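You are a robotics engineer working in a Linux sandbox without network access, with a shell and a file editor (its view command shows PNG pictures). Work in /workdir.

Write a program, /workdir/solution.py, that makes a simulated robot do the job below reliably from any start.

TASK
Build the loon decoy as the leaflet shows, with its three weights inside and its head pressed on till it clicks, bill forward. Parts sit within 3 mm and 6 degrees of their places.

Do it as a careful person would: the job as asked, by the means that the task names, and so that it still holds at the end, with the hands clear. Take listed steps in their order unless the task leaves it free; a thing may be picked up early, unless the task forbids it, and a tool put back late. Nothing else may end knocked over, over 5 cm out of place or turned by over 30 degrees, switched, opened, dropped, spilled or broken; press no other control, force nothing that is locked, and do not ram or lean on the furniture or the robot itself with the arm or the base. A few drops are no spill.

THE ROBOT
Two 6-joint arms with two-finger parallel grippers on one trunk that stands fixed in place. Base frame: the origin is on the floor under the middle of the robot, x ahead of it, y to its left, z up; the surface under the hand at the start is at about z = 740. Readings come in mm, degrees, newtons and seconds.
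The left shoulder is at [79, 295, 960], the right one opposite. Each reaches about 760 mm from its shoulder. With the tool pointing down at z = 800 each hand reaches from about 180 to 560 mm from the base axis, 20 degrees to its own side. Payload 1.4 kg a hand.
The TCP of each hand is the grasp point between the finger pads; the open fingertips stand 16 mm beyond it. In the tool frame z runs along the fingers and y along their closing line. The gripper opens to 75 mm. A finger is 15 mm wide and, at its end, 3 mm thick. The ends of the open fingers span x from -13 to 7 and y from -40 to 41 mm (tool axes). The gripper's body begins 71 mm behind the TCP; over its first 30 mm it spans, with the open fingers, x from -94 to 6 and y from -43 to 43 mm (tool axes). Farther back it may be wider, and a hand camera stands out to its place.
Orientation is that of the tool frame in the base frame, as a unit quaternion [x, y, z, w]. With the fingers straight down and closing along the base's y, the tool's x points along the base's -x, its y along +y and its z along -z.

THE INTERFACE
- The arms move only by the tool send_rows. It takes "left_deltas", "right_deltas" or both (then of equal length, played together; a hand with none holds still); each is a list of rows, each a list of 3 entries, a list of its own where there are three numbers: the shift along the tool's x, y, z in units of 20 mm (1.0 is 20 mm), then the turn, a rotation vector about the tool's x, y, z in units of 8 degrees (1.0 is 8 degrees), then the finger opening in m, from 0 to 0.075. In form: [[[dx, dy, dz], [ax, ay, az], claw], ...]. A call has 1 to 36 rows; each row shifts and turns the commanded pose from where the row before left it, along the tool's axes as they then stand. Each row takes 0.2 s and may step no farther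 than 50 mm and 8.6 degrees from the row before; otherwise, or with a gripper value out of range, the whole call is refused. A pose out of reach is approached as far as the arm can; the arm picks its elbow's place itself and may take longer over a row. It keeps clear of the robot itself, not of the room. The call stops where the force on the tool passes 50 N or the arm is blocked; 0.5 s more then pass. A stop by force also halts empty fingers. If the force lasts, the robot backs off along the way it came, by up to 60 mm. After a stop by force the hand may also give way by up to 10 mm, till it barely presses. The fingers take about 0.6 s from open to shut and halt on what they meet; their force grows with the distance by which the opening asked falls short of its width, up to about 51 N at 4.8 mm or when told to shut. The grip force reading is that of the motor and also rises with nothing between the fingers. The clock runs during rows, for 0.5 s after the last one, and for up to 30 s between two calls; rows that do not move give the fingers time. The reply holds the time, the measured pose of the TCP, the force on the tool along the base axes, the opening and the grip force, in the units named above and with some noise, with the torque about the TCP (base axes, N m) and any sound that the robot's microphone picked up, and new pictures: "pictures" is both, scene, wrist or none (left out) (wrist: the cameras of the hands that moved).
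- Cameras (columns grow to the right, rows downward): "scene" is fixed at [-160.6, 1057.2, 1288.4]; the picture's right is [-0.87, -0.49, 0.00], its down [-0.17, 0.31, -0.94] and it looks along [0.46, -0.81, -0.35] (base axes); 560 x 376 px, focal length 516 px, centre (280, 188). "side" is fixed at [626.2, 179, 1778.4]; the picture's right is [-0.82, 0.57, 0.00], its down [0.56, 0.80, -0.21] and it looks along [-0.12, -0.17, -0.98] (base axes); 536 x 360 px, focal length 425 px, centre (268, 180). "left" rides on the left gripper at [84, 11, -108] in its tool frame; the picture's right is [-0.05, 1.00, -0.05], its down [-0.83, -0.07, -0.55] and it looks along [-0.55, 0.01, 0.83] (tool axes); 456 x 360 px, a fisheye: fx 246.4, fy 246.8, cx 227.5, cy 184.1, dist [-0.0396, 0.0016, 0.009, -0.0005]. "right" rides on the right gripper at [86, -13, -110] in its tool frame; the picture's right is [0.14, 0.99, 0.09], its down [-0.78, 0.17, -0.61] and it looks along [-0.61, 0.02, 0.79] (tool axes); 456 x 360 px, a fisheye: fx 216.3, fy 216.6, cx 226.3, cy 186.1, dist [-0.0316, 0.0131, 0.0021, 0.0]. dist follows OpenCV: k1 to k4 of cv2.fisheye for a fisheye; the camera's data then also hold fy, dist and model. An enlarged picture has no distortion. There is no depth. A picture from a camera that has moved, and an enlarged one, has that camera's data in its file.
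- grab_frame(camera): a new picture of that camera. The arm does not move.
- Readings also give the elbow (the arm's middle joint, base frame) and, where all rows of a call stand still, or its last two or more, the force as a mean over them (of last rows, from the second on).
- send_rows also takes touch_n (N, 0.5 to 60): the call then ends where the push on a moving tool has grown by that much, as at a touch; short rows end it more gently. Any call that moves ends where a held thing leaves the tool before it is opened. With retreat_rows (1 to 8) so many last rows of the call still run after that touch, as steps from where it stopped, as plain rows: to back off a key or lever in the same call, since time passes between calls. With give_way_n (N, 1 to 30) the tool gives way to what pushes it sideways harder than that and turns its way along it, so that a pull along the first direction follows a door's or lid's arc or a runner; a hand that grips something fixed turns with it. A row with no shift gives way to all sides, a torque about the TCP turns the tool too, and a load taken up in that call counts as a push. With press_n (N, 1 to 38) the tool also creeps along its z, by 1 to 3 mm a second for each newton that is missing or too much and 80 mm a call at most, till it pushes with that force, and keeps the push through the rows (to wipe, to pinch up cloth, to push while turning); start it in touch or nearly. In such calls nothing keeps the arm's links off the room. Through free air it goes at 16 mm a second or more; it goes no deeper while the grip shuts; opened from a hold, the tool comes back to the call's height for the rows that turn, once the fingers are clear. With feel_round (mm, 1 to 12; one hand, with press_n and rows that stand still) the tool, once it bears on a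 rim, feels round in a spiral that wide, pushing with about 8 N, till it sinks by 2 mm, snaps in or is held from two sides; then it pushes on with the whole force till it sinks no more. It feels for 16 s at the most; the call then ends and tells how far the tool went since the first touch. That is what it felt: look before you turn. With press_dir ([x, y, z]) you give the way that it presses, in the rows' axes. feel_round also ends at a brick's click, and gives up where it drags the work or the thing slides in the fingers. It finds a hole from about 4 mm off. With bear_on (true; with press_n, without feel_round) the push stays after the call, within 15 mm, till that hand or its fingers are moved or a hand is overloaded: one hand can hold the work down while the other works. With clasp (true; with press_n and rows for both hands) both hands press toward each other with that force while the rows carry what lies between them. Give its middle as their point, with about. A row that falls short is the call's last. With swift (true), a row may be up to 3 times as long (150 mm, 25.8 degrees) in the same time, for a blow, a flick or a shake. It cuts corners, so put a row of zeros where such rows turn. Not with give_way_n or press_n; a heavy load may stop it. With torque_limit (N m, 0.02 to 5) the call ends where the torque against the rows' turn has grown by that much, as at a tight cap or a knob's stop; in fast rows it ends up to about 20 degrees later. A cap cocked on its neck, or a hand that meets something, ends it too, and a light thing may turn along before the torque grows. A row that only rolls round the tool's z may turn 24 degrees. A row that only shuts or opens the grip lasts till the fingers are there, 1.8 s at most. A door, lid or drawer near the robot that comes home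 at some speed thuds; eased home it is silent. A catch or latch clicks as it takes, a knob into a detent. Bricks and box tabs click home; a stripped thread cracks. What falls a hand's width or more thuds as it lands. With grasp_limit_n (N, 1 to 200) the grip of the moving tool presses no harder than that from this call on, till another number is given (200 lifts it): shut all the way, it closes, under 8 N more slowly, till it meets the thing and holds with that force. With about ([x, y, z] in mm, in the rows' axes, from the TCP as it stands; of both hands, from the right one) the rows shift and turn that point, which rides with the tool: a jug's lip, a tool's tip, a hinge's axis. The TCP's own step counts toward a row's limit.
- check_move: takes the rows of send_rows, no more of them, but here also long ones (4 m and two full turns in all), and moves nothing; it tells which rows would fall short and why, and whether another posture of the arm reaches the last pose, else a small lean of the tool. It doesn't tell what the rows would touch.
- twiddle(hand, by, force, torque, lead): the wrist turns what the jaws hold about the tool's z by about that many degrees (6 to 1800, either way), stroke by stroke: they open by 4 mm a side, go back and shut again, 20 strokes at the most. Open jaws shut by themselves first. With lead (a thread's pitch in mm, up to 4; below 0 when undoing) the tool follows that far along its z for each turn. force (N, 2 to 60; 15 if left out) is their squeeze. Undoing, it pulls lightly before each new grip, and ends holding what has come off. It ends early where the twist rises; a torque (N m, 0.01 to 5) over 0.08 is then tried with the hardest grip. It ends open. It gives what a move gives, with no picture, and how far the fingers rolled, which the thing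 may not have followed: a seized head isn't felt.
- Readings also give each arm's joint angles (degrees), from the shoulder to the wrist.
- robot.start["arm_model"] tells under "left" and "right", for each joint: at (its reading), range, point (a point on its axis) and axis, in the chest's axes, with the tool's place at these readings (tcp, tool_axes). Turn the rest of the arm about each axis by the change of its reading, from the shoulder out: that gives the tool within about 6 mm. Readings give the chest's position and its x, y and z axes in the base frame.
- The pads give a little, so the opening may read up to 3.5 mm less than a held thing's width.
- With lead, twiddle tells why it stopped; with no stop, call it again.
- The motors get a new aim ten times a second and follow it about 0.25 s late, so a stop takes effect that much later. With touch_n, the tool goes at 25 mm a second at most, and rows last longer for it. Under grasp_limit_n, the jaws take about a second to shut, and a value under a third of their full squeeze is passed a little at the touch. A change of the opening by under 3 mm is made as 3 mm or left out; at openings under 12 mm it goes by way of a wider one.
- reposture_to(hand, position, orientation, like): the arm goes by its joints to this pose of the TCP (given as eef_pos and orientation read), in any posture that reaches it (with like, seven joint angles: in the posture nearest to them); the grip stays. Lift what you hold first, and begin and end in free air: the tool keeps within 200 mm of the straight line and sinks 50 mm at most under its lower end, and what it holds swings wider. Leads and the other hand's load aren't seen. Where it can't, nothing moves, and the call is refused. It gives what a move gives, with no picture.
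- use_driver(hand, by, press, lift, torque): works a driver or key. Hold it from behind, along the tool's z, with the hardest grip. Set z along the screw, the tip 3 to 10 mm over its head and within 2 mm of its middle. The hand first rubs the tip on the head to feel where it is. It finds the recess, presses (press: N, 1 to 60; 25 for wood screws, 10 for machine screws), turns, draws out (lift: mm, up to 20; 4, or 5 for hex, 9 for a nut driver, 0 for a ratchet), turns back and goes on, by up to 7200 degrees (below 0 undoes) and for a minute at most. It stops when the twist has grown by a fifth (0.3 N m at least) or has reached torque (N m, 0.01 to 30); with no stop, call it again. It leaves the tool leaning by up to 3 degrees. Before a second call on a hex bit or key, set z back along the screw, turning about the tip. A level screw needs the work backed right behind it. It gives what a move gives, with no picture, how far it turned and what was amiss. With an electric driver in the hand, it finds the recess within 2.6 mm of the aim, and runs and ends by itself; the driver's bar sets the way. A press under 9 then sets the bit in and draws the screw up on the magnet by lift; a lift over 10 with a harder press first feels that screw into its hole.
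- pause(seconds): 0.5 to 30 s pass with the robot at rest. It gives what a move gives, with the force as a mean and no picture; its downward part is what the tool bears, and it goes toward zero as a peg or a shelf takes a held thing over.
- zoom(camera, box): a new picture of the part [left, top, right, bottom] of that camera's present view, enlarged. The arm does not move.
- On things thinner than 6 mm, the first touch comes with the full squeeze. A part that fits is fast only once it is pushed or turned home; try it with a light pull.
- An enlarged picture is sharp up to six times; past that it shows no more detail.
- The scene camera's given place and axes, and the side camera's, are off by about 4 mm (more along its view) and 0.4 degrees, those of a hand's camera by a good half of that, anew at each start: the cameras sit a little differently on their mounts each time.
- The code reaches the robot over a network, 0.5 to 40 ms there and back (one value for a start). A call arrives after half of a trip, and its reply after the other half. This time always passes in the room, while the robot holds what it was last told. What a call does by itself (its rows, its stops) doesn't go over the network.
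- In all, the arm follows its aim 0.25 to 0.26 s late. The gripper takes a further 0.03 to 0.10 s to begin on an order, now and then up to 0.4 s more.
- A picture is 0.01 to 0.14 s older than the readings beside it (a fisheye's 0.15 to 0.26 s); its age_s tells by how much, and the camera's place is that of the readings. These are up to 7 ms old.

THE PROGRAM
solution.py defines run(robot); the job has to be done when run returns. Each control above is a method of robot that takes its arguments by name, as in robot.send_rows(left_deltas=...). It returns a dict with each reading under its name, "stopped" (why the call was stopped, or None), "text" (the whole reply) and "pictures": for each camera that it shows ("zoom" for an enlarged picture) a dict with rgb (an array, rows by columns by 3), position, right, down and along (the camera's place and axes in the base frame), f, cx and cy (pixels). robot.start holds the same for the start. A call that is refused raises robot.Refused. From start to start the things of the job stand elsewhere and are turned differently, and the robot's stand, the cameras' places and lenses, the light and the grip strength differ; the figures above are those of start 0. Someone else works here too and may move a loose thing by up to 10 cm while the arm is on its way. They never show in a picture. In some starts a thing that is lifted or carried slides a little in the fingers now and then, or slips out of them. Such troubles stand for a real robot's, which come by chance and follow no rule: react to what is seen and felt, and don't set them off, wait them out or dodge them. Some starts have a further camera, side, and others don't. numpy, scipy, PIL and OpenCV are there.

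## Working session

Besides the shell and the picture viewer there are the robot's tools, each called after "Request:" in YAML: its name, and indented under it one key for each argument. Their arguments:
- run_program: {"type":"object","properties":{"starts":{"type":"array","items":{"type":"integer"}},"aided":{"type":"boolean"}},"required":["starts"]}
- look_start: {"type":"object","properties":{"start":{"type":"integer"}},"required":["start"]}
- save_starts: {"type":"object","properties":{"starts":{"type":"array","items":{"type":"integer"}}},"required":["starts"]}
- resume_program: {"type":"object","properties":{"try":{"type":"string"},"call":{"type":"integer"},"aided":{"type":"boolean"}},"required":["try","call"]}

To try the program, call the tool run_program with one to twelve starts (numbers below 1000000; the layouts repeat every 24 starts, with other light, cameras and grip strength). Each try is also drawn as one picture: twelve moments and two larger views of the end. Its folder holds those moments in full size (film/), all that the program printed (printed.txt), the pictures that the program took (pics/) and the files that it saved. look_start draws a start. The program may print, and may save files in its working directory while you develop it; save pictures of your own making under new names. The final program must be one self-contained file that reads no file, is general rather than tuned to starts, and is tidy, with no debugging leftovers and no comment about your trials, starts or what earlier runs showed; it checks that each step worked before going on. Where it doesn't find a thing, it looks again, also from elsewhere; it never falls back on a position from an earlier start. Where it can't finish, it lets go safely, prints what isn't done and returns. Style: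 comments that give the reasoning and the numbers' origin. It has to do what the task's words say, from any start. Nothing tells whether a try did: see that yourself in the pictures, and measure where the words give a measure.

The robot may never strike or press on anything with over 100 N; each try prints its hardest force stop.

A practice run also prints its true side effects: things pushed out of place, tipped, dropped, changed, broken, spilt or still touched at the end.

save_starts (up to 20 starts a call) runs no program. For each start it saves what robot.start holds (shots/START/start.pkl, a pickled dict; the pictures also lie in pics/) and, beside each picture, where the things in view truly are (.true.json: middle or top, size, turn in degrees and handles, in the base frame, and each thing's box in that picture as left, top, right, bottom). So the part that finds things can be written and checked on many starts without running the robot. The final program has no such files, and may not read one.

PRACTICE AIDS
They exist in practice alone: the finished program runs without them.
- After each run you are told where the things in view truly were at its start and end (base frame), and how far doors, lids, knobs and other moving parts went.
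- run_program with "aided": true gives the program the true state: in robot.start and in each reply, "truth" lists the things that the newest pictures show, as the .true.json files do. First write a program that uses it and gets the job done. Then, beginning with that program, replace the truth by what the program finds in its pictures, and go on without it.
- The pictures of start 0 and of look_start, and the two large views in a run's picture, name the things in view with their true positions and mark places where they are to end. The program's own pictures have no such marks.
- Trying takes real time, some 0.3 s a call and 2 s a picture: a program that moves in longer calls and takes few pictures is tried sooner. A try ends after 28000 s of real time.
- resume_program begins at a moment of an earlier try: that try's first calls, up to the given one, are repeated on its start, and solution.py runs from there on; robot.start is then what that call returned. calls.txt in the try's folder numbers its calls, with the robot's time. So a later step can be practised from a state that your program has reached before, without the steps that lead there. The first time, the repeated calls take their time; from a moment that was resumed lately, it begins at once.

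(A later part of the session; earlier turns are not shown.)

```bash
cd /workdir && cat src/80_job.py src/90_run.py
```

```text
# ---------------------------------------------------------------------------
# The job.
# ---------------------------------------------------------------------------
PARK = np.array([-75.0, 0, 100, 70, 90, 0])  # joint angles with the hand high and out to its side
LOOKOUTS = ((400, -50), (610, -80), (600, -380), (340, -380), (360, 230), (610, 230))
GUARD = 14  # N; a move that meets this much has touched something. Friction alone reads up to 10.


class Stuck(Exception):
    """The job can't go on."""


def lifted(T, mm):
    return shift(mm * Z) @ T


class Job:
    def __init__(self, robot):
        self.world = World(robot)
        self.decoy, self.table = self.world.decoy, self.world.table
        self.arm = self.world.arms[1]  # the arm at work; the other one is parked
        self.done = 0

    def held(self):
        return next((thing for thing in self.world.things if thing.carrier is self.arm), None)

    # Moves ------------------------------------------------------------------

    def check(self, arrived):
        """Raises a setback if a move was stopped, or if the load has left the fingers."""
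        part = self.held()
        if part and self.arm.width < 8:
            self.world.lose(part)
            raise Setback(f"the {part.kind.name} slipped out of the fingers")
        if not arrived:
            raise Setback(self.arm.reply["stopped"])

    def travel(self, arm, T):
        """Goes up as far as needed, swings over and comes down to T."""
        part = self.held() if arm is self.arm else None
        room, points = Room(self.world, self.world.known(part)), hand_points(max(arm.width, arm.opening))
        if part:
            points = np.vstack([points, apply(part.local, part.shape.points)])
        ways = []
        for height in room.floor + np.arange(60, 270, 20):
            ends = [lifted(end, max(height - end[2, 3], 0)) for end in (arm.pose, T)]
            (first, last), slack = arm.solve(np.array(ends))
            path = np.linspace(first, last, int(np.abs(last - first).max() / 4) + 2)
            swept = placed(arm.pose_at(np.linspace(first, last, 2 * len(path))), points)
            cost = (10 * (20 - room.clearance(swept).min()) + 5 * room.intrusion(swept).max()
                    + 10 * max(room.floor + 20 - swept[..., 2].min(), 0)
                    + 0.3 * height + 50 * max(1 - slack.min(), 0))
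            ways.append((cost, ends, path))
        _, (up, over), path = min(ways, key=lambda way: way[0])
        if up[2, 3] > arm.pose[2, 3] + 2:
            self.check(arm.move(up))
        self.check(arm.follow(path[1:]))
        self.check(arm.move(T))

    def use(self, arm):
        """Makes arm the one at work and gets the other one out of its way."""
        for other in self.world.arms:
            if other is not arm:
                self.park(other)
        self.arm = arm

    def park(self, arm):
        if np.abs(arm.joints - PARK).max() > 5:
            self.travel(arm, arm.pose_at(np.r_[arm.joints[0], PARK[1:]]))
            self.check(arm.follow(np.linspace(arm.joints, PARK, 22)[1:]))

    def reach(self, T, mm=2.5):
        """Goes slowly toward T until it is within mm. False if something is in the way."""
        arm = self.arm
        way, force = unit((T - arm.pose)[:3, 3]), arm.force
        for share in (1, 0.7, 0.7, 0.6, 0.6):
            before = arm.pose
            arrived = arm.move(between(before, T, share), 5, touch_n=GUARD)
            self.check(True)
            # A stop may be the joints' friction, so it only counts if the tool gets no farther.
            stopped = not arrived and norm((arm.pose - before)[:3, 3]) < 1.5
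            left = (T - arm.pose)[:3, 3]
            if norm(left) < mm or stopped or dot(force - arm.force, way) > 0.6 * GUARD:
                break
        return dot(left, way) < 5

    # Looking ------------------------------------------------------------------

    def hover_over(self, spot, distance, yaw):
        """Aims a hand's camera at a spot of the table from above, turned by about yaw."""
        yaws, lean, toward = np.array(list(itertools.product(
            range(-120, 121, 30), range(0, 46, 9), range(0, 360, 30))), float).T
        # The spot is put 20 degrees off the tool's z, where the fingers don't hide it.
        sights = (self.table.pose @ shift([*spot[:2], 0]) @ turn(Z, toward) @ turn(Y, lean)
                  @ shift(distance * Z) @ turn(Z, yaws - toward) @ turn(Y, 20) @ DOWN)
        ways = []
        for arm in [self.arm] if self.held() else self.world.arms:
            tools = sights @ shift(-arm.camera[:3, 3])
            able = (arm.solve(tools)[1] > 5) & (tools[:, 2, 3] > self.table.pose[2, 3] + 165)
            cost = lean + 0.25 * np.abs(yaws - yaw) + 10 * (arm is not self.arm) + 1000 * ~able
            ways.append((cost.min(), arm, tools[cost.argmin()]))
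        cost, arm, tool = min(ways, key=lambda way: way[0])
        if cost < 1000:
            self.use(arm)
            self.travel(arm, tool)
            arm.grip(0)

    def look_over(self, spot, distance, yaw, any_way_up):
        self.hover_over(spot, distance, yaw)
        self.world.search(self.arm, any_way_up)

    def survey(self):
        for arm in self.world.arms:
            self.world.calibrate(arm, arm.look())
        for spot in LOOKOUTS:
            self.look_over(spot, 410, 0, False)
        self.find(HULL)
        self.world.things = [t for t in self.world.things if t.carrier or t.kind is not DOWEL]
        self.world.map_clutter()

    def find(self, kind):
        """A part of this kind. A lost one is sought where it was, then all over from other sides."""
        parts = [thing for thing in self.world.things if thing.kind is kind]
        near = [(part.last_place, distance, yaw, True) for distance, yaw in ((400, 90), (330, -90))
                for part in parts if part.last_place is not None]
        all_over = [(spot, distance, yaw, True)
                    for distance, yaw in ((350, -70), (330, 70)) for spot in LOOKOUTS]
        for lookout in near + all_over + [None]:
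            found = [part for part in parts if part.carrier]
            if found:
                return self.held() if self.held() in found else found[0]
            if lookout:
                self.look_over(*lookout)
        raise Stuck(f"the {kind.name} is nowhere to be seen")

    def sight(self, view, thing):
        if not self.world.track(self.arm, view, thing):
            self.world.lose(thing)
            raise Setback(f"the {thing.kind.name} isn't where it was")

    def sight_held(self, view):
        """Finds how the part sits in the fingers; it may have slid or swung since the last look."""
        part = self.held()
        part.doubt((0.7, 0.3, 0.7), (0.5, 1.5, 0.5))
        if not self.world.track(self.arm, view, part, 20) and self.world.visible(self.arm, view, part, 0.3):
            self.put_back()
            raise Setback(f"the {part.kind.name} isn't properly in the fingers")

    # Handling -------------------------------------------------------------------

    def approach(self, part, tool):
        """Brings the hand down to a pose that was planned at a part, steering by the part."""
        arm, relative = self.arm, inv(part.pose) @ tool
        self.travel(arm, lifted(tool, HOVER))
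        view = arm.look()
        if arm.width > 20:
            self.world.calibrate(arm, view)
        self.world.glance(arm, view, but=part)
        for height in (35, 28):
            self.sight(view or arm.look(), part)
            step = step_between(tool, part.pose @ relative, np.zeros(3))
            if norm(step[:3]) > 12 or norm(step[3:]) > np.radians(10):
                raise Setback(f"the {part.kind.name} lies otherwise than planned for")
            view, tool = None, part.pose @ relative
            arm.settle(lifted(tool, height), 3 if height > 30 else 1)
        if not self.reach(tool, 1.5):
            part.tried.append(tool)
            self.world.lose(part)
            raise Setback(f"the fingers met something on their way to the {part.kind.name}")

    def pick(self, part, arm, grasp, tool):
        self.use(arm)
        width = min(part.kind.width, np.ptp(part.shape.points @ grasp[:3, 1]))
        room = Room(self.world, self.world.known())
        arm.opening = max(np.arange(width + 8, min(width + 27, 75), 3.0), key=lambda opening:
                          room.clearance(apply(tool, hand_points(opening))).min() + 0.02 * opening)
        self.approach(part, tool)
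        part.tried.append(arm.pose)
        askew = degrees_between(tool[:3, 1], (part.pose @ part.kind.alike @ grasp)[:, :3, 1]).min() > 4
        arm.grip(0)
        if askew and arm.width > width + 0.5:
            arm.grip(arm.width + 5)
            arm.grip(0)
        if not width - 6 < arm.width < width + 7:
            arm.grip(width + 14)
            self.world.lose(part)
            raise Setback(f"the fingers missed the {part.kind.name}")
        part.put(arm, inv(grasp), 2, 5 if askew else 2)
        self.check(arm.move(lifted(arm.pose, HOVER), 12))
        self.sight_held(arm.look())

    def release(self, spare):
        self.arm.grip(self.arm.width + spare)
        self.arm.grip(self.arm.opening)

    def withdraw(self, part):
        """Takes the open fingers away from a part without catching on it."""
        arm = self.arm
        if under_chin(part.kind, part.pose, arm.pose):
            self.check(arm.move(shift(-40 * unit(arm.pose[:3, 2] * [1, 1, 0.3])) @ arm.pose, 8))
        self.check(arm.move(lifted(arm.pose, 55), 9))

    def set_down(self, tool):
        """Lowers the held part on to the table at about this pose of the tool, and lets it go."""
        arm, part = self.arm, self.held()
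        lowest = apply(inv(self.table.pose) @ tool @ part.local, part.shape.points)[:, 2].min()
        self.check(arm.move(lifted(tool, 20 - lowest)))
        tipping = abs(tool[2, 1]) > 0.6
        self.reach(lifted(tool, -lowest + (3 if tipping else -0.5)))
        self.release(9 if tipping else 24 if part.kind is HEAD else 14)
        self.world.lay(part, part.pose, 12 if tipping else 5, 6)
        if tipping:  # the part lies on the lower finger, and slides off as that is drawn away
            self.check(arm.move(shift(-45 * unit(tool[:3, 2] * [1, 1, 0]) + Z) @ arm.pose, 10))
        self.withdraw(part)

    def put_back(self):
        arm, part = self.arm, self.held()
        self.travel(arm, lifted(part.tried[-1], HOVER))
        self.reach(part.tried[-1])
        self.release(14)
        self.world.lose(part)
        arm.move(lifted(arm.pose, HOVER), 10)

    def shove(self, part, arm, first, last, after):
        """Pushes a part along the table with the shut fingers."""
        self.use(arm)
        arm.opening = 0.0
        self.approach(part, first)
        self.reach(last @ inv(first) @ arm.pose)
        self.check(arm.move(shift(6 * unit((first - last)[:3, 3])) @ arm.pose))
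        self.world.lay(part, after, 0, 0)
        self.world.lose(part)  # where it ended is only a guess
        self.check(arm.move(lifted(arm.pose, HOVER), 12))

    def tow(self, arm, first, last):
        """Draws the decoy along the table by its neck peg."""
        self.use(arm)
        arm.opening = 34.0
        self.approach(self.decoy, first)
        arm.grip(0)
        before = arm.pose
        arm.move(last @ inv(first) @ before, 5, touch_n=2 * GUARD)
        self.world.lay(self.decoy, arm.pose @ inv(before) @ self.decoy.pose, 10, 8)
        self.release(22)
        self.check(arm.move(lifted(arm.pose, HOVER), 10))
        self.sight(arm.look(), self.decoy)

    def insert(self, part, seat, tool):
        """Steers the held part over its seat, with both in one picture, and lowers it in."""
        arm, kind, decoy = self.arm, part.kind, self.decoy
        planned = inv(decoy.pose) @ tool @ part.local
        seat = min(seat @ kind.alike, key=lambda T: np.abs(T - planned)[:3, :3].sum())
        early = (planned - seat)[2, 3]

        def aim(height, aside=(0, 0)):
            return decoy.pose @ shift([*aside, height]) @ seat @ inv(part.local)

        def height():
            return (inv(decoy.pose) @ part.pose - seat)[2, 3]

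        self.travel(arm, aim(kind.entry + 35))
        arm.sounds = ""
        for aside in ((0, 0), (0, 0), (1.5, 0), (-1.5, 0), (0, 1.5), (0, -1.5)):
            for gap in (12, 5, 4, 4):
                view = arm.look()
                self.check(True)
                self.sight_held(view)
                self.sight(view, decoy)
                if norm((aim(early) - tool)[:3, 3]) > 25 or arm.solve(aim(0))[1] < 0:
                    raise Setback("the way to the seat has changed")
                miss = norm((aim(height(), aside) - arm.pose)[:3, 3])
                arm.settle(aim(kind.entry + gap, aside))
                if gap < 12 and miss < 1.2:
                    break
            self.reach(aim(early - 1.5, aside))
            decoy.doubt(1.5 * FLAT[0], FLAT[1])
            if height() < kind.entry - 5:
                view = arm.look()
                self.sight(view, decoy)
                self.world.track(arm, view, part, 20)
                off = inv(decoy.pose @ seat) @ part.pose
                if (norm(off[:2, 3]) < 4 and height() < kind.entry - 4
                        and degrees_between(off[:3, 2], Z) < 8):
                    return seat
            self.check(arm.move(aim(kind.entry + 14)))
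        raise Setback(f"the {kind.name} doesn't go on to its seat")

    def press_home(self):
        """Presses the head down until it clicks. The soft arm adds about 1 N for each mm asked."""
        arm, start, asked = self.arm, self.arm.pose, 0

        def clicked():
            return "snap" in arm.sounds or "click" in arm.sounds

        while not clicked() and arm.force[2] < 44 and asked < 80:
            upright = between(arm.pose, lifted(start, (arm.pose - start)[2, 3]), 0.3)
            if not arm.move(lifted(upright, -4)):
                break
            asked += 4
        else:
            arm.move(lifted(arm.pose, max(asked - (start - arm.pose)[2, 3], 0)), 5)
        if not clicked():
            raise Setback("the head didn't click")

    def sits(self, part, seat):
        """Whether a new picture shows the part within the task's 3 mm and 6 degrees of its seat."""
        arm, view = self.arm, self.arm.look()
        part.put(self.decoy, seat, (1, 1, 3), 3)
        if not (self.world.track(arm, view, self.decoy) and self.world.track(arm, view, part, 10)):
            return False
        off = inv(seat) @ part.local
        return norm(off[:3, 3]) < 3 and np.degrees(norm(rotvec(off[:3, :3]))) < 6

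    def confirm(self, part, seat):
        """Lets go of the part, sees that it sits in its place, and counts it to the decoy."""
        decoy = self.decoy
        self.release(20 if part.kind is HEAD else 8)
        part.put(decoy, seat, 0, 0)
        self.withdraw(part)
        for yaw in (0, 80, -80, None):
            if self.sits(part, seat):
                break
            if yaw is None:
                self.world.lose(part)
                raise Setback(f"the {part.kind.name} doesn't sit in its place")
            self.hover_over(part.pose[:3, 3], 320, yaw)
        decoy.shape += part.shape.moved(seat)
        self.world.things.remove(part)

    # The steps ------------------------------------------------------------------

    def free(self, part, seat, shove):
        """Shoves a part that no hand can take or, if that looks poor, tows the decoy away from it."""
        tow = (not shove or shove[0] > 0.7 * HOPELESS) and plan_tow(self.world, part, seat, 90)
        if tow:
            self.tow(*tow)
        elif shove:
            self.shove(part, *shove[1:])
        else:
            raise Stuck(f"no hand can get at the {part.kind.name}")

    def advance(self, kind, seat):
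        """Brings a part one stage nearer to its seat. True once it is there."""
        while self.world.missed:
            thing = self.world.missed.pop()
            if not thing.carrier:
                self.look_over(thing.last_place, 340, 0, True)
        self.find(HULL)
        part = self.find(kind)
        self.find(HULL)
        plan = Plan(self.world, part, seat)
        if part is not self.held():
            tow = plan.onward.min() > 60 and plan_tow(self.world, part, seat, 0)
            if tow:
                self.tow(*tow)
                return False
            pick = plan.pick()
            if not pick:
                self.free(part, seat, plan.shove())
                return False
            self.pick(part, *pick)
        if not self.decoy.carrier:
            return False
        to_seat, tool = plan.place(self.arm)
        if tool is None:
            self.put_back()
        elif to_seat:
            seat = self.insert(part, seat, tool)
            if kind is HEAD:
                self.press_home()
            self.confirm(part, seat)
            return True
        else:
            self.travel(self.arm, lifted(tool, HOVER))
            self.sight_held(self.arm.look())
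            self.set_down(tool)
        return False

    def back_off(self):
        """Gets the hand up and away from whatever it was doing."""
        arm = self.arm
        arm.move(lifted(arm.pose, max(self.table.pose[2, 3] + 130 - arm.pose[2, 3], 10)), 10)

    def build(self):
        self.survey()
        for kind, seat in STEPS:
            for _ in range(12):
                try:
                    if self.advance(kind, shift(seat)):
                        break
                except Setback as setback:
                    print(f"Trying again: {setback}")
                    self.back_off()
            else:
                raise Stuck(f"the {kind.name} could not be fitted")
            self.done += 1

    def finish(self):
        if self.held():
            self.put_back()
        self.back_off()
        self.park(self.arm)


def run(robot):
    job = Job(robot)
    try:
        job.build()
    except (Stuck, Setback, robot.Refused) as reason:
        left = ", ".join(kind.name for kind, _ in STEPS[job.done:])
        print(f"Not finished: {reason}. Still to fit: {left}.")
    job.finish()
```

```bash
cd /workdir && cat src/60_world.py src/50_arm.py
```

```text
# ---------------------------------------------------------------------------
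# The things on the table, and how they are found and followed.
# ---------------------------------------------------------------------------
class Table:
    def __init__(self, estimate):
        self.estimate, self.slots = estimate, estimate.add(740, [7])

    @property
    def pose(self):
        return shift(Z * self.estimate.x[self.slots])


class Thing:
    """A part. Its pose is told from its carrier: table, arm or decoy; None while it is lost."""

    def __init__(self, kind, estimate):
        self.kind, self.shape, self.estimate = kind, kind.shape, estimate
        self.slots, self.carrier, self.last_place = estimate.add(0, np.zeros(6)), None, None
        self.tried = []  # the tool's poses where the fingers have gone for it

    def put(self, carrier, T, mm, degrees):
        self.carrier, self.nominal = carrier, T
        self.estimate.reset(self.slots, 0, np.zeros(6))
        self.doubt(mm, degrees)

    def doubt(self, mm, degrees):
        self.estimate.covariance[self.slots, self.slots] += sigmas_of(mm, degrees) ** 2

    @property
    def local(self):
        moved, turned = np.split(self.estimate.x[self.slots], 2)
        return pose(rot(np.radians(turned)) @ self.nominal[:3, :3], self.nominal[:3, 3] + moved)

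    @property
    def pose(self):
        return self.carrier.pose @ self.local


class Sighting(Fit):
    """A fit of a thing in a picture from an arm's hand, up to mm from where it is expected.

    moved holds the mm and degrees by which the thing may have been disturbed since it was seen.
    """

    def __init__(self, world, arm, view, thing, mm=0, turns=(0,), moved=(0, 0)):
        def predict():
            return inv(arm.pose @ arm.camera) @ thing.pose

        self.estimate, self.thing, self.moved = world.estimate, thing, moved
        shape, mean = thing.shape, predict()
        slots = np.unique(np.r_[arm.slots, thing.slots, thing.carrier.slots, world.table.slots])
        self.slopes = self.estimate.slopes(predict, slots, shape.centre)
        extra = self.slopes[:, thing.slots] * sigmas_of(*moved)
        # A shape's size is known to a percent or so, and so is the distance that it tells.
        extra = np.c_[extra, np.r_[0.006 * (inv(mean)[:3, 3] - shape.centre), 0, 0, 0]]
        self.prior = (self.slopes @ self.estimate.covariance @ self.slopes.T + extra @ extra.T
                      + spread(0.3, 0.25))
        others, guess = world.others(arm, thing), mean
        if mm:
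            # A held thing swings about the fingers' closing line, any other about the upright.
            axis = thing.local[1, :3] if thing.carrier is arm else thing.pose[2, :3]
            guesses = mean @ shift(shape.centre) @ turn(axis, np.array(turns)) @ shift(-shape.centre)
            guess = slide(view, shape, guesses, mm, others)[0][1]
        super().__init__(view, shape, guess, (mean, self.prior), others,
                         max(5 if mm else 3, 6 / view.scale(apply(guess, shape.centre))))
        self.step = step_between(mean, self.pose, shape.centre)
        self.surprise = np.sqrt(self.step @ np.linalg.solve(self.prior, self.step))

    def accept(self):
        self.thing.doubt(*self.moved)
        self.estimate.update(self.slopes, self.prior, self.step, self.weight)


# The share of a thing's edges that shows when it is clearly or only faintly there.
CLEAR, FAINT = 0.78, 0.53

# A grid over all of the table that the arms reach.
CELL = 5.0
GRID = np.moveaxis(np.mgrid[120:860:CELL, -760:700:CELL, 0:1], 0, -1)[:, :, 0]
FLAT = np.array([1, 1, 0.005]), np.array([0.03, 0.03, 1])  # how a thing on the table can be off


def scan_table(view, table, hiding):
    """Which cells of the grid a picture shows, and which of them haven't the colour of the wood."""
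    points = apply(table, GRID)
    valid = view.shows(points) & (view.sample(view.cover(hiding), points) == 0)
    valid &= dot(unit(points), table[:3, 2]) < -0.5
    wood = valid & np.all(np.abs(GRID[..., :2] - (420, -50)) < (230, 450), axis=-1)
    if wood.sum() < 300:
        return np.zeros((2,) + valid.shape, bool)
    red, green, blue = np.moveaxis(view.sample(view.rgb, points) + 8, -1, 0)
    dark, cool, pale = (c - np.median(c[wood]) for c in (-np.log(red), green / red, blue / red))
    return valid, valid & ((dark > 0.9) | (cool > 0.18) | (pale > 0.19))


def try_rests(view, thing, spot, rests, mm, others=()):
    """The best few matches of a thing that lies in each of these ways within mm of a spot."""
    slid = []
    for rest in rests:
        period = thing.kind.period if abs(rest[2, 2]) > 0.9 else 360
        yaws = np.arange(0, period, 10 if thing.shape.radius > 70 else 15)
        slid += slide(view, thing.shape, spot @ turn(Z, yaws) @ rest, mm, others)[:3]
    return slid


class World:
    def __init__(self, robot):
        self.estimate = Estimate()
        self.table = Table(self.estimate)
        self.arms = [Arm(robot, side, self.estimate) for side in ("left", "right")]
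        self.decoy = Thing(HULL, self.estimate)
        self.things = [self.decoy] + [Thing(kind, self.estimate) for kind, _ in STEPS]
        self.things += [Thing(DOWEL, self.estimate) for _ in range(4)]
        self.fingertips = Thing(HULL, self.estimate)
        self.overviews, self.missed = [], []
        self.clutter = np.full(GRID.shape[:2], -99.0)

    def known(self, but=None):
        return [thing for thing in self.things if thing.carrier and thing is not but]

    def others(self, arm, but=None):
        """The hand and the known things, as (shape, pose in the frame of the hand's camera)."""
        eye = inv(arm.pose @ arm.camera)
        hand = [] if but is self.fingertips else [(fingers(round(arm.width)), inv(arm.camera))]
        return hand + [(STAND, eye)] + [(thing.shape, eye @ thing.pose) for thing in self.known(but)]

    def blobs(self, view, eye, foreign, kind):
        """Places amid bare table that are darker or paler than their surroundings, as kind is."""
        points = apply(eye, GRID + apply(kind.rests[0], kind.shape.centre) * Z)
        red, _, blue = np.moveaxis(np.log(view.sample(view.rgb, points) + 8), -1, 0)
        sign = -cv2.erode(red, np.ones((3, 3))) if kind.dark else blue - red
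        size = min(kind.shape.radius / 3, 14 if kind.dark else 35) / CELL
        blob = ndimage.gaussian_filter(sign, size) - ndimage.gaussian_filter(sign, 2.5 * size)
        steep = dot(unit(points), eye[:3, 2]) < -0.6
        top = (blob == ndimage.maximum_filter(blob, 7)) & view.shows(points) & steep
        top &= blob > (0.06 if kind.dark else 0.02)
        top &= ndimage.uniform_filter(1.0 * foreign, int((2 * kind.shape.radius + 50) / CELL)) < 0.6
        return GRID[top][np.argsort(-blob[top])][:int(3 + 400 / kind.shape.radius)]

    def candidates(self, arm, view, thing, rests):
        """Poses at different places where a lost thing may be lying, the likeliest first."""
        kind, shape = thing.kind, thing.shape
        others, eye = self.others(arm), inv(arm.pose @ arm.camera) @ self.table.pose
        bare, slid, fits = view.without(others), [], []
        for place in self.blobs(bare, eye, scan_table(view, eye, others)[1], kind):
            slid += try_rests(bare, thing, eye @ shift(place), rests, min(shape.radius * 0.7, 55))
        for score, T in best_first(slid)[:8 * len(rests)]:
            if score > 0.2:
                loose = spread([20, 20, 12], [2, 2, 10], (inv(T) @ eye)[:3, :3])
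                fit = Fit(view, shape, T, (T, loose), others, 6)
                fits.append(((score + fit.support) / 2 * (fit.shown > 0.5), fit.pose))
        poses = []
        for score, T in best_first(fits):
            if score > 0.45 and all(norm(apply(T - P, shape.centre)) > shape.radius for P in poses):
                poses.append(T)
        return poses

    def search(self, arm, any_way_up):
        """Looks for the lost things in a picture from where the hand is, the biggest first."""
        view = arm.look()
        self.overviews.append((arm, arm.joints, view))
        self.glance(arm, view, 45)
        lost = [thing for thing in self.things if not thing.carrier]
        for kind in sorted({thing.kind for thing in lost}, key=lambda k: (-k.shape.radius, k.name)):
            wanted = [thing for thing in lost if thing.kind is kind]
            shape, rests = wanted[0].shape, kind.rests[:None if any_way_up else 1]
            for T in self.candidates(arm, view, wanted[0], rests)[:len(wanted) + 2]:
                if wanted:
                    close_up = arm.zoom(view, apply(T, shape.points))
                    if self.identify(arm, close_up, wanted[0], T, rests):
                        wanted.pop(0)

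    def lay(self, thing, T, mm, degrees, sight=Z):
        """Takes a thing to lie on the table, about as in T but moved along a line of sight."""
        T = inv(self.table.pose) @ T
        T, rest = max(itertools.product(T @ thing.kind.alike, thing.kind.rests),
                      key=lambda pair: dot(pair[0][2, :3], pair[1][2, :3]))
        flat = turn(Z, np.degrees(rotvec(T[:3, :3] @ rest[:3, :3].T)[2])) @ rest
        way = apply(T, thing.shape.centre) - apply(flat, thing.shape.centre)
        thing.put(self.table, shift(way - sight * way[2] / sight[2]) @ flat,
                  mm * FLAT[0], degrees * FLAT[1])
        if rest[2, 2] < 0.9:  # on a rounded side it may lean a little
            thing.doubt((0, 0, 0.7), (2, 2, 0))

    def identify(self, arm, view, thing, T, rests):
        """Takes a candidate for the thing if an enlarged picture shows it lying one of these ways."""
        camera, centre = arm.pose @ arm.camera, thing.shape.centre

        def sighting(guess):
            self.lay(thing, camera @ guess, 50, 10, camera[:3, :3] @ apply(guess, centre))
            seen = Sighting(self, arm, view, thing, 6)
            return seen.support * (seen.shown > 0.5 and seen.surprise < 4.5), seen

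        spot = inv(camera) @ self.table.pose @ shift(apply(camera @ T, centre) * [1, 1, 0])
        slid = try_rests(view, thing, spot, rests, 15, self.others(arm))
        guesses = [T] + [guess for _, guess in best_first(slid)[:2 * len(rests)]]
        support, seen = sighting(max(guesses, key=lambda guess: sighting(guess)[0]))
        if support > CLEAR - 0.12 * (thing is self.decoy):
            seen.accept()
        else:
            thing.carrier = None
        return bool(thing.carrier)

    def match(self, arm, view, thing, mm):
        """The best sighting of a known thing near its place, with a score."""
        if thing.carrier is arm:
            turns, moved = range(-40, 41, 5), ((10, 1, 10), (3, 14, 3))
        else:
            turns, moved = range(-24, 25, 4), (15 * FLAT[0], 12 * FLAT[1])
        # It is where it was, or the arm is further off than thought, or it has moved. The less
        # likely cases have to fit better.
        best, score = None, 0
        for case, handicap in (((), 0), ((mm, turns), 0.03), ((mm, turns, moved), 0.1)):
            if score < CLEAR:
                seen = Sighting(self, arm, view, thing, *case)
                if seen.support - handicap > score and seen.surprise < 5:
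                    best, score = seen, seen.support - handicap
        return best, score

    def track(self, arm, view, thing, mm=25, closely=True):
        """Corrects a known thing's pose by a picture. False if it isn't seen near its place."""
        best, score = self.match(arm, view, thing, mm)
        points = apply(inv(arm.pose @ arm.camera) @ thing.pose, thing.shape.points)
        small = view.shows(points).all() and np.ptp(view.project(points), axis=0).max() < 170
        if closely and small and score < CLEAR:
            best, score = max((best, score), self.match(arm, arm.zoom(view, points), thing, 15),
                              key=lambda pair: pair[1])
        if score > FAINT:
            best.accept()
        return score > FAINT

    def visible(self, arm, view, thing, share, samples=10):
        """Whether a picture ought to show this share of a thing's edges, and so many samples."""
        T = inv(arm.pose @ arm.camera) @ thing.pose
        if not view.shows(apply(T, thing.shape.centre)):
            return False
        trace = Trace(view, thing.shape, T, self.others(arm, thing))
        return trace.visible.sum() > max(share * trace.whole, samples)

    def glance(self, arm, view, mm=25, but=None):
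        """Follows the things that lie in plain view, and notes those that have gone."""
        for thing in self.known(but):
            distance = norm(apply(inv(arm.pose @ arm.camera) @ thing.pose, thing.shape.centre))
            if thing.carrier is self.table and distance < 520 and self.visible(arm, view, thing, 0.7, 45):
                near = distance < 280 and thing.kind is not DOWEL
                if not self.track(arm, view, thing, mm, near) and near:
                    self.lose(thing)

    def lose(self, thing):
        thing.last_place, thing.carrier = thing.pose[:3, 3], None
        self.missed.append(thing)

    def calibrate(self, arm, view):
        """Finds the camera's true place on the hand from the fingers in its picture."""
        self.fingertips.shape = fingers(round(arm.width, 1))
        self.fingertips.put(arm, np.eye(4), 0.3, 0)
        seen = Sighting(self, arm, view, self.fingertips, 8)
        if seen.support > 0.75 and seen.shown > 0.5:
            seen.accept()

    def map_clutter(self):
        """Maps how far (mm) each place lies inside what is neither bare table nor a known part."""
        odd, seen = np.zeros((2,) + GRID.shape[:2])
        for arm, joints, view in self.overviews:
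            eye = inv(arm.pose_at(joints) @ arm.camera)
            hiding = [(fingers(0), inv(arm.camera)), (STAND, eye)]
            hiding += [(thing.shape, eye @ thing.pose) for thing in self.known()]
            valid, foreign = scan_table(view, eye @ self.table.pose, hiding)
            odd, seen = odd + foreign, seen + valid
        filled = ndimage.binary_opening((odd > 0) & (2 * odd >= seen), np.ones((2, 2)))
        self.clutter = CELL * (ndimage.distance_transform_edt(filled)
                               - ndimage.distance_transform_edt(~filled))


# ---------------------------------------------------------------------------
# What is known: one Kalman filter holds the arms' errors, the table's height and the places of
# the things. Every look at a thing that lies flat on the table thus also calibrates the arm.
# ---------------------------------------------------------------------------
class Estimate:
    def __init__(self):
        self.x, self.covariance = np.zeros(0), np.zeros((0, 0))

    def add(self, values, sigmas):
        """Takes on new unknowns and returns their slots."""
        slots = len(self.x) + np.arange(len(sigmas))
        self.x = np.pad(self.x, (0, len(slots)))
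        self.covariance = np.pad(self.covariance, (0, len(slots)))
        self.reset(slots, values, sigmas)
        return slots

    def reset(self, slots, values, sigmas):
        self.x[slots] = values
        self.covariance[slots] = self.covariance[:, slots] = 0
        self.covariance[slots, slots] = np.square(sigmas)

    def fade(self, slots, kept, sigmas):
        """Keeps only a share of what is known of errors that change by themselves."""
        self.x[slots] *= kept
        self.covariance[slots] *= kept
        self.covariance[:, slots] *= kept
        self.covariance[slots, slots] += (1 - kept ** 2) * np.square(sigmas)

    def slopes(self, predict, slots, pivot):
        """How the pose that predict() gives changes with each unknown."""
        mean, H = predict(), np.zeros((6, len(self.x)))
        for slot in slots:
            self.x[slot] += 0.01
            H[:, slot] = step_between(mean, predict(), pivot) / 0.01
            self.x[slot] -= 0.01
        return H

    def update(self, H, prior, step, weight):
        """Takes in a fit that ended a step away from its prior, with the picture's weight."""
        link = self.covariance @ H.T
        self.x += link @ np.linalg.solve(prior, step)
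        self.covariance -= link @ weight @ inv(np.eye(6) + prior @ weight) @ link.T
        self.covariance = (self.covariance + self.covariance.T) / 2


class Setback(Exception):
    """A step didn't work; it can be tried again after a new look."""


# How much an arm's errors change with its posture: six joints (degrees) and a shift (mm).
PLAY = [0.15, 0.15, 0.25, 0.5, 0.5, 0.5, 0.8, 0.8, 0.8]


class Arm:
    """One arm with its hand. It takes true poses and turns them into what its motors read."""

    def __init__(self, robot, side, estimate):
        self.robot, self.side, self.estimate = robot, side, estimate
        self.chain = Chain(robot.start, side)
        # Unknown are the joints' offsets and the hand's shift, their play, and the camera's shift.
        self.slots = estimate.add(0, [0.7, 0.7, 1.2, 3, 2, 2, 3, 3, 5] + PLAY + [2.5, 2.5, 3])
        self.sounds = ""
        self.read(robot.start)
        self.opening, self.last_look = 75.0, self.joints
        self.mount = inv(self.reading) @ View(robot.start["pictures"][side]).pose

    def read(self, reply):
        self.reply = reply
        self.reading = pose(Rotation.from_quat(reply[self.side + "_orientation"]).as_matrix(),
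                            reply[self.side + "_eef_pos"])
        self.joints = self.chain.inverse(self.reading)[0]
        self.width = reply[self.side + "_grip_width"]
        self.force = np.array(reply[self.side + "_wrist_force"])
        self.sounds += " ".join(line for line in reply["text"].split("\n") if "heard" in line)

    def errors(self):
        """The joints' offsets, and a shift that leaves the hand's first place nearly as read."""
        offsets, moved = np.split(self.estimate.x[self.slots[:18]].reshape(2, 9).sum(0), [6])
        swung = self.chain.forward(self.chain.at + offsets) - self.chain.home
        return offsets, moved - swung[:3, 3]

    def pose_at(self, joints):
        offsets, moved = self.errors()
        return shift(moved) @ self.chain.forward(joints + offsets)

    @property
    def pose(self):
        return self.pose_at(self.joints)

    @property
    def camera(self):
        """The camera's pose in the tool's frame."""
        return shift(self.estimate.x[self.slots[18:]]) @ self.mount

    def solve(self, T):
        """The joint readings that give true tool poses T, and their slack."""
        offsets, moved = self.errors()
        joints, stretch = self.chain.inverse(shift(-moved) @ T)
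        return joints - offsets, self.chain.slack(joints - offsets, stretch)

    def follow(self, path, rest=0, **options):
        """Goes through a list of joint readings, then rests some rows. True unless it was stopped.

        Rows add to the commanded pose and the path starts at the measured one, so each move also
        makes up for the way by which the soft joints had fallen short.
        """
        poses = self.chain.forward(np.vstack([self.joints, *path]))
        rows = []
        for step in inv(poses[:-1]) @ poses[1:]:
            swing = rotvec(step[:3, :3])
            count = int(max(norm(step[:3, 3]) / 45, np.degrees(norm(swing)) / 8)) + 1
            rows += [[(step[:3, 3] @ rot(swing * k / count) / count / 20).tolist(),
                      (np.degrees(swing) / count / 8).tolist()] for k in range(count)]
        rows = [row + [self.opening / 1000] for row in rows + [[[0, 0, 0], [0, 0, 0]]] * rest]
        for first in range(0, len(rows), 36):
            self.read(self.robot.send_rows(**{self.side + "_deltas": rows[first:first + 36]},
                                           **options))
            if self.reply["stopped"]:
                return False
        return True

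    def move(self, T, pace=20, rest=0, **options):
        """Goes straight to T, at pace mm a row."""
        step = step_between(self.pose, T, np.zeros(3))
        count = int(max(norm(step[:3]), 200 * norm(step[3:])) / pace) + 1
        line = between(self.pose, T, np.arange(1, count + 1) / count)
        return self.follow(self.solve(line)[0], rest, **options)

    def settle(self, T, mm=0.7):
        """Closes in on T. The joints stick and then jump, so corrections are made only in part."""
        for share in (1, 0.7, 0.7, 0.6, 0.6, 0.5, 0.5):
            if norm((T - self.pose)[:3, 3]) < mm:
                break
            if not self.move(between(self.pose, T, share)):
                raise Setback("the arm was stopped: " + self.reply["stopped"])

    def grip(self, opening):
        """Sets the opening. The fingers may start 0.5 s late, and then need 0.6 s."""
        self.opening = float(np.clip(opening, 0, 75))
        self.follow([], rest=3)

    def look(self):
        """A picture from the hand, after a rest because the pictures lag behind the readings."""
        self.follow([], rest=1, pictures="wrist")
        kept = 0.97 * np.exp(-norm(self.joints - self.last_look) / 60)
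        self.estimate.fade(self.slots[9:18], kept, PLAY)
        self.last_look = self.joints
        return View(self.reply["pictures"][self.side])

    def zoom(self, view, points):
        """An enlarged picture of these points of the camera's frame."""
        uv = np.clip(view.project(points), 0, view.size)
        half = np.maximum(np.ptp(uv, axis=0) / 2 + 12, 30)
        middle = (uv.min(0) + uv.max(0)) / 2
        area = np.clip([middle - half, middle + half], 0, view.size).ravel()
        return View(self.robot.zoom(camera=self.side, box=area.tolist())["pictures"]["zoom"])
```

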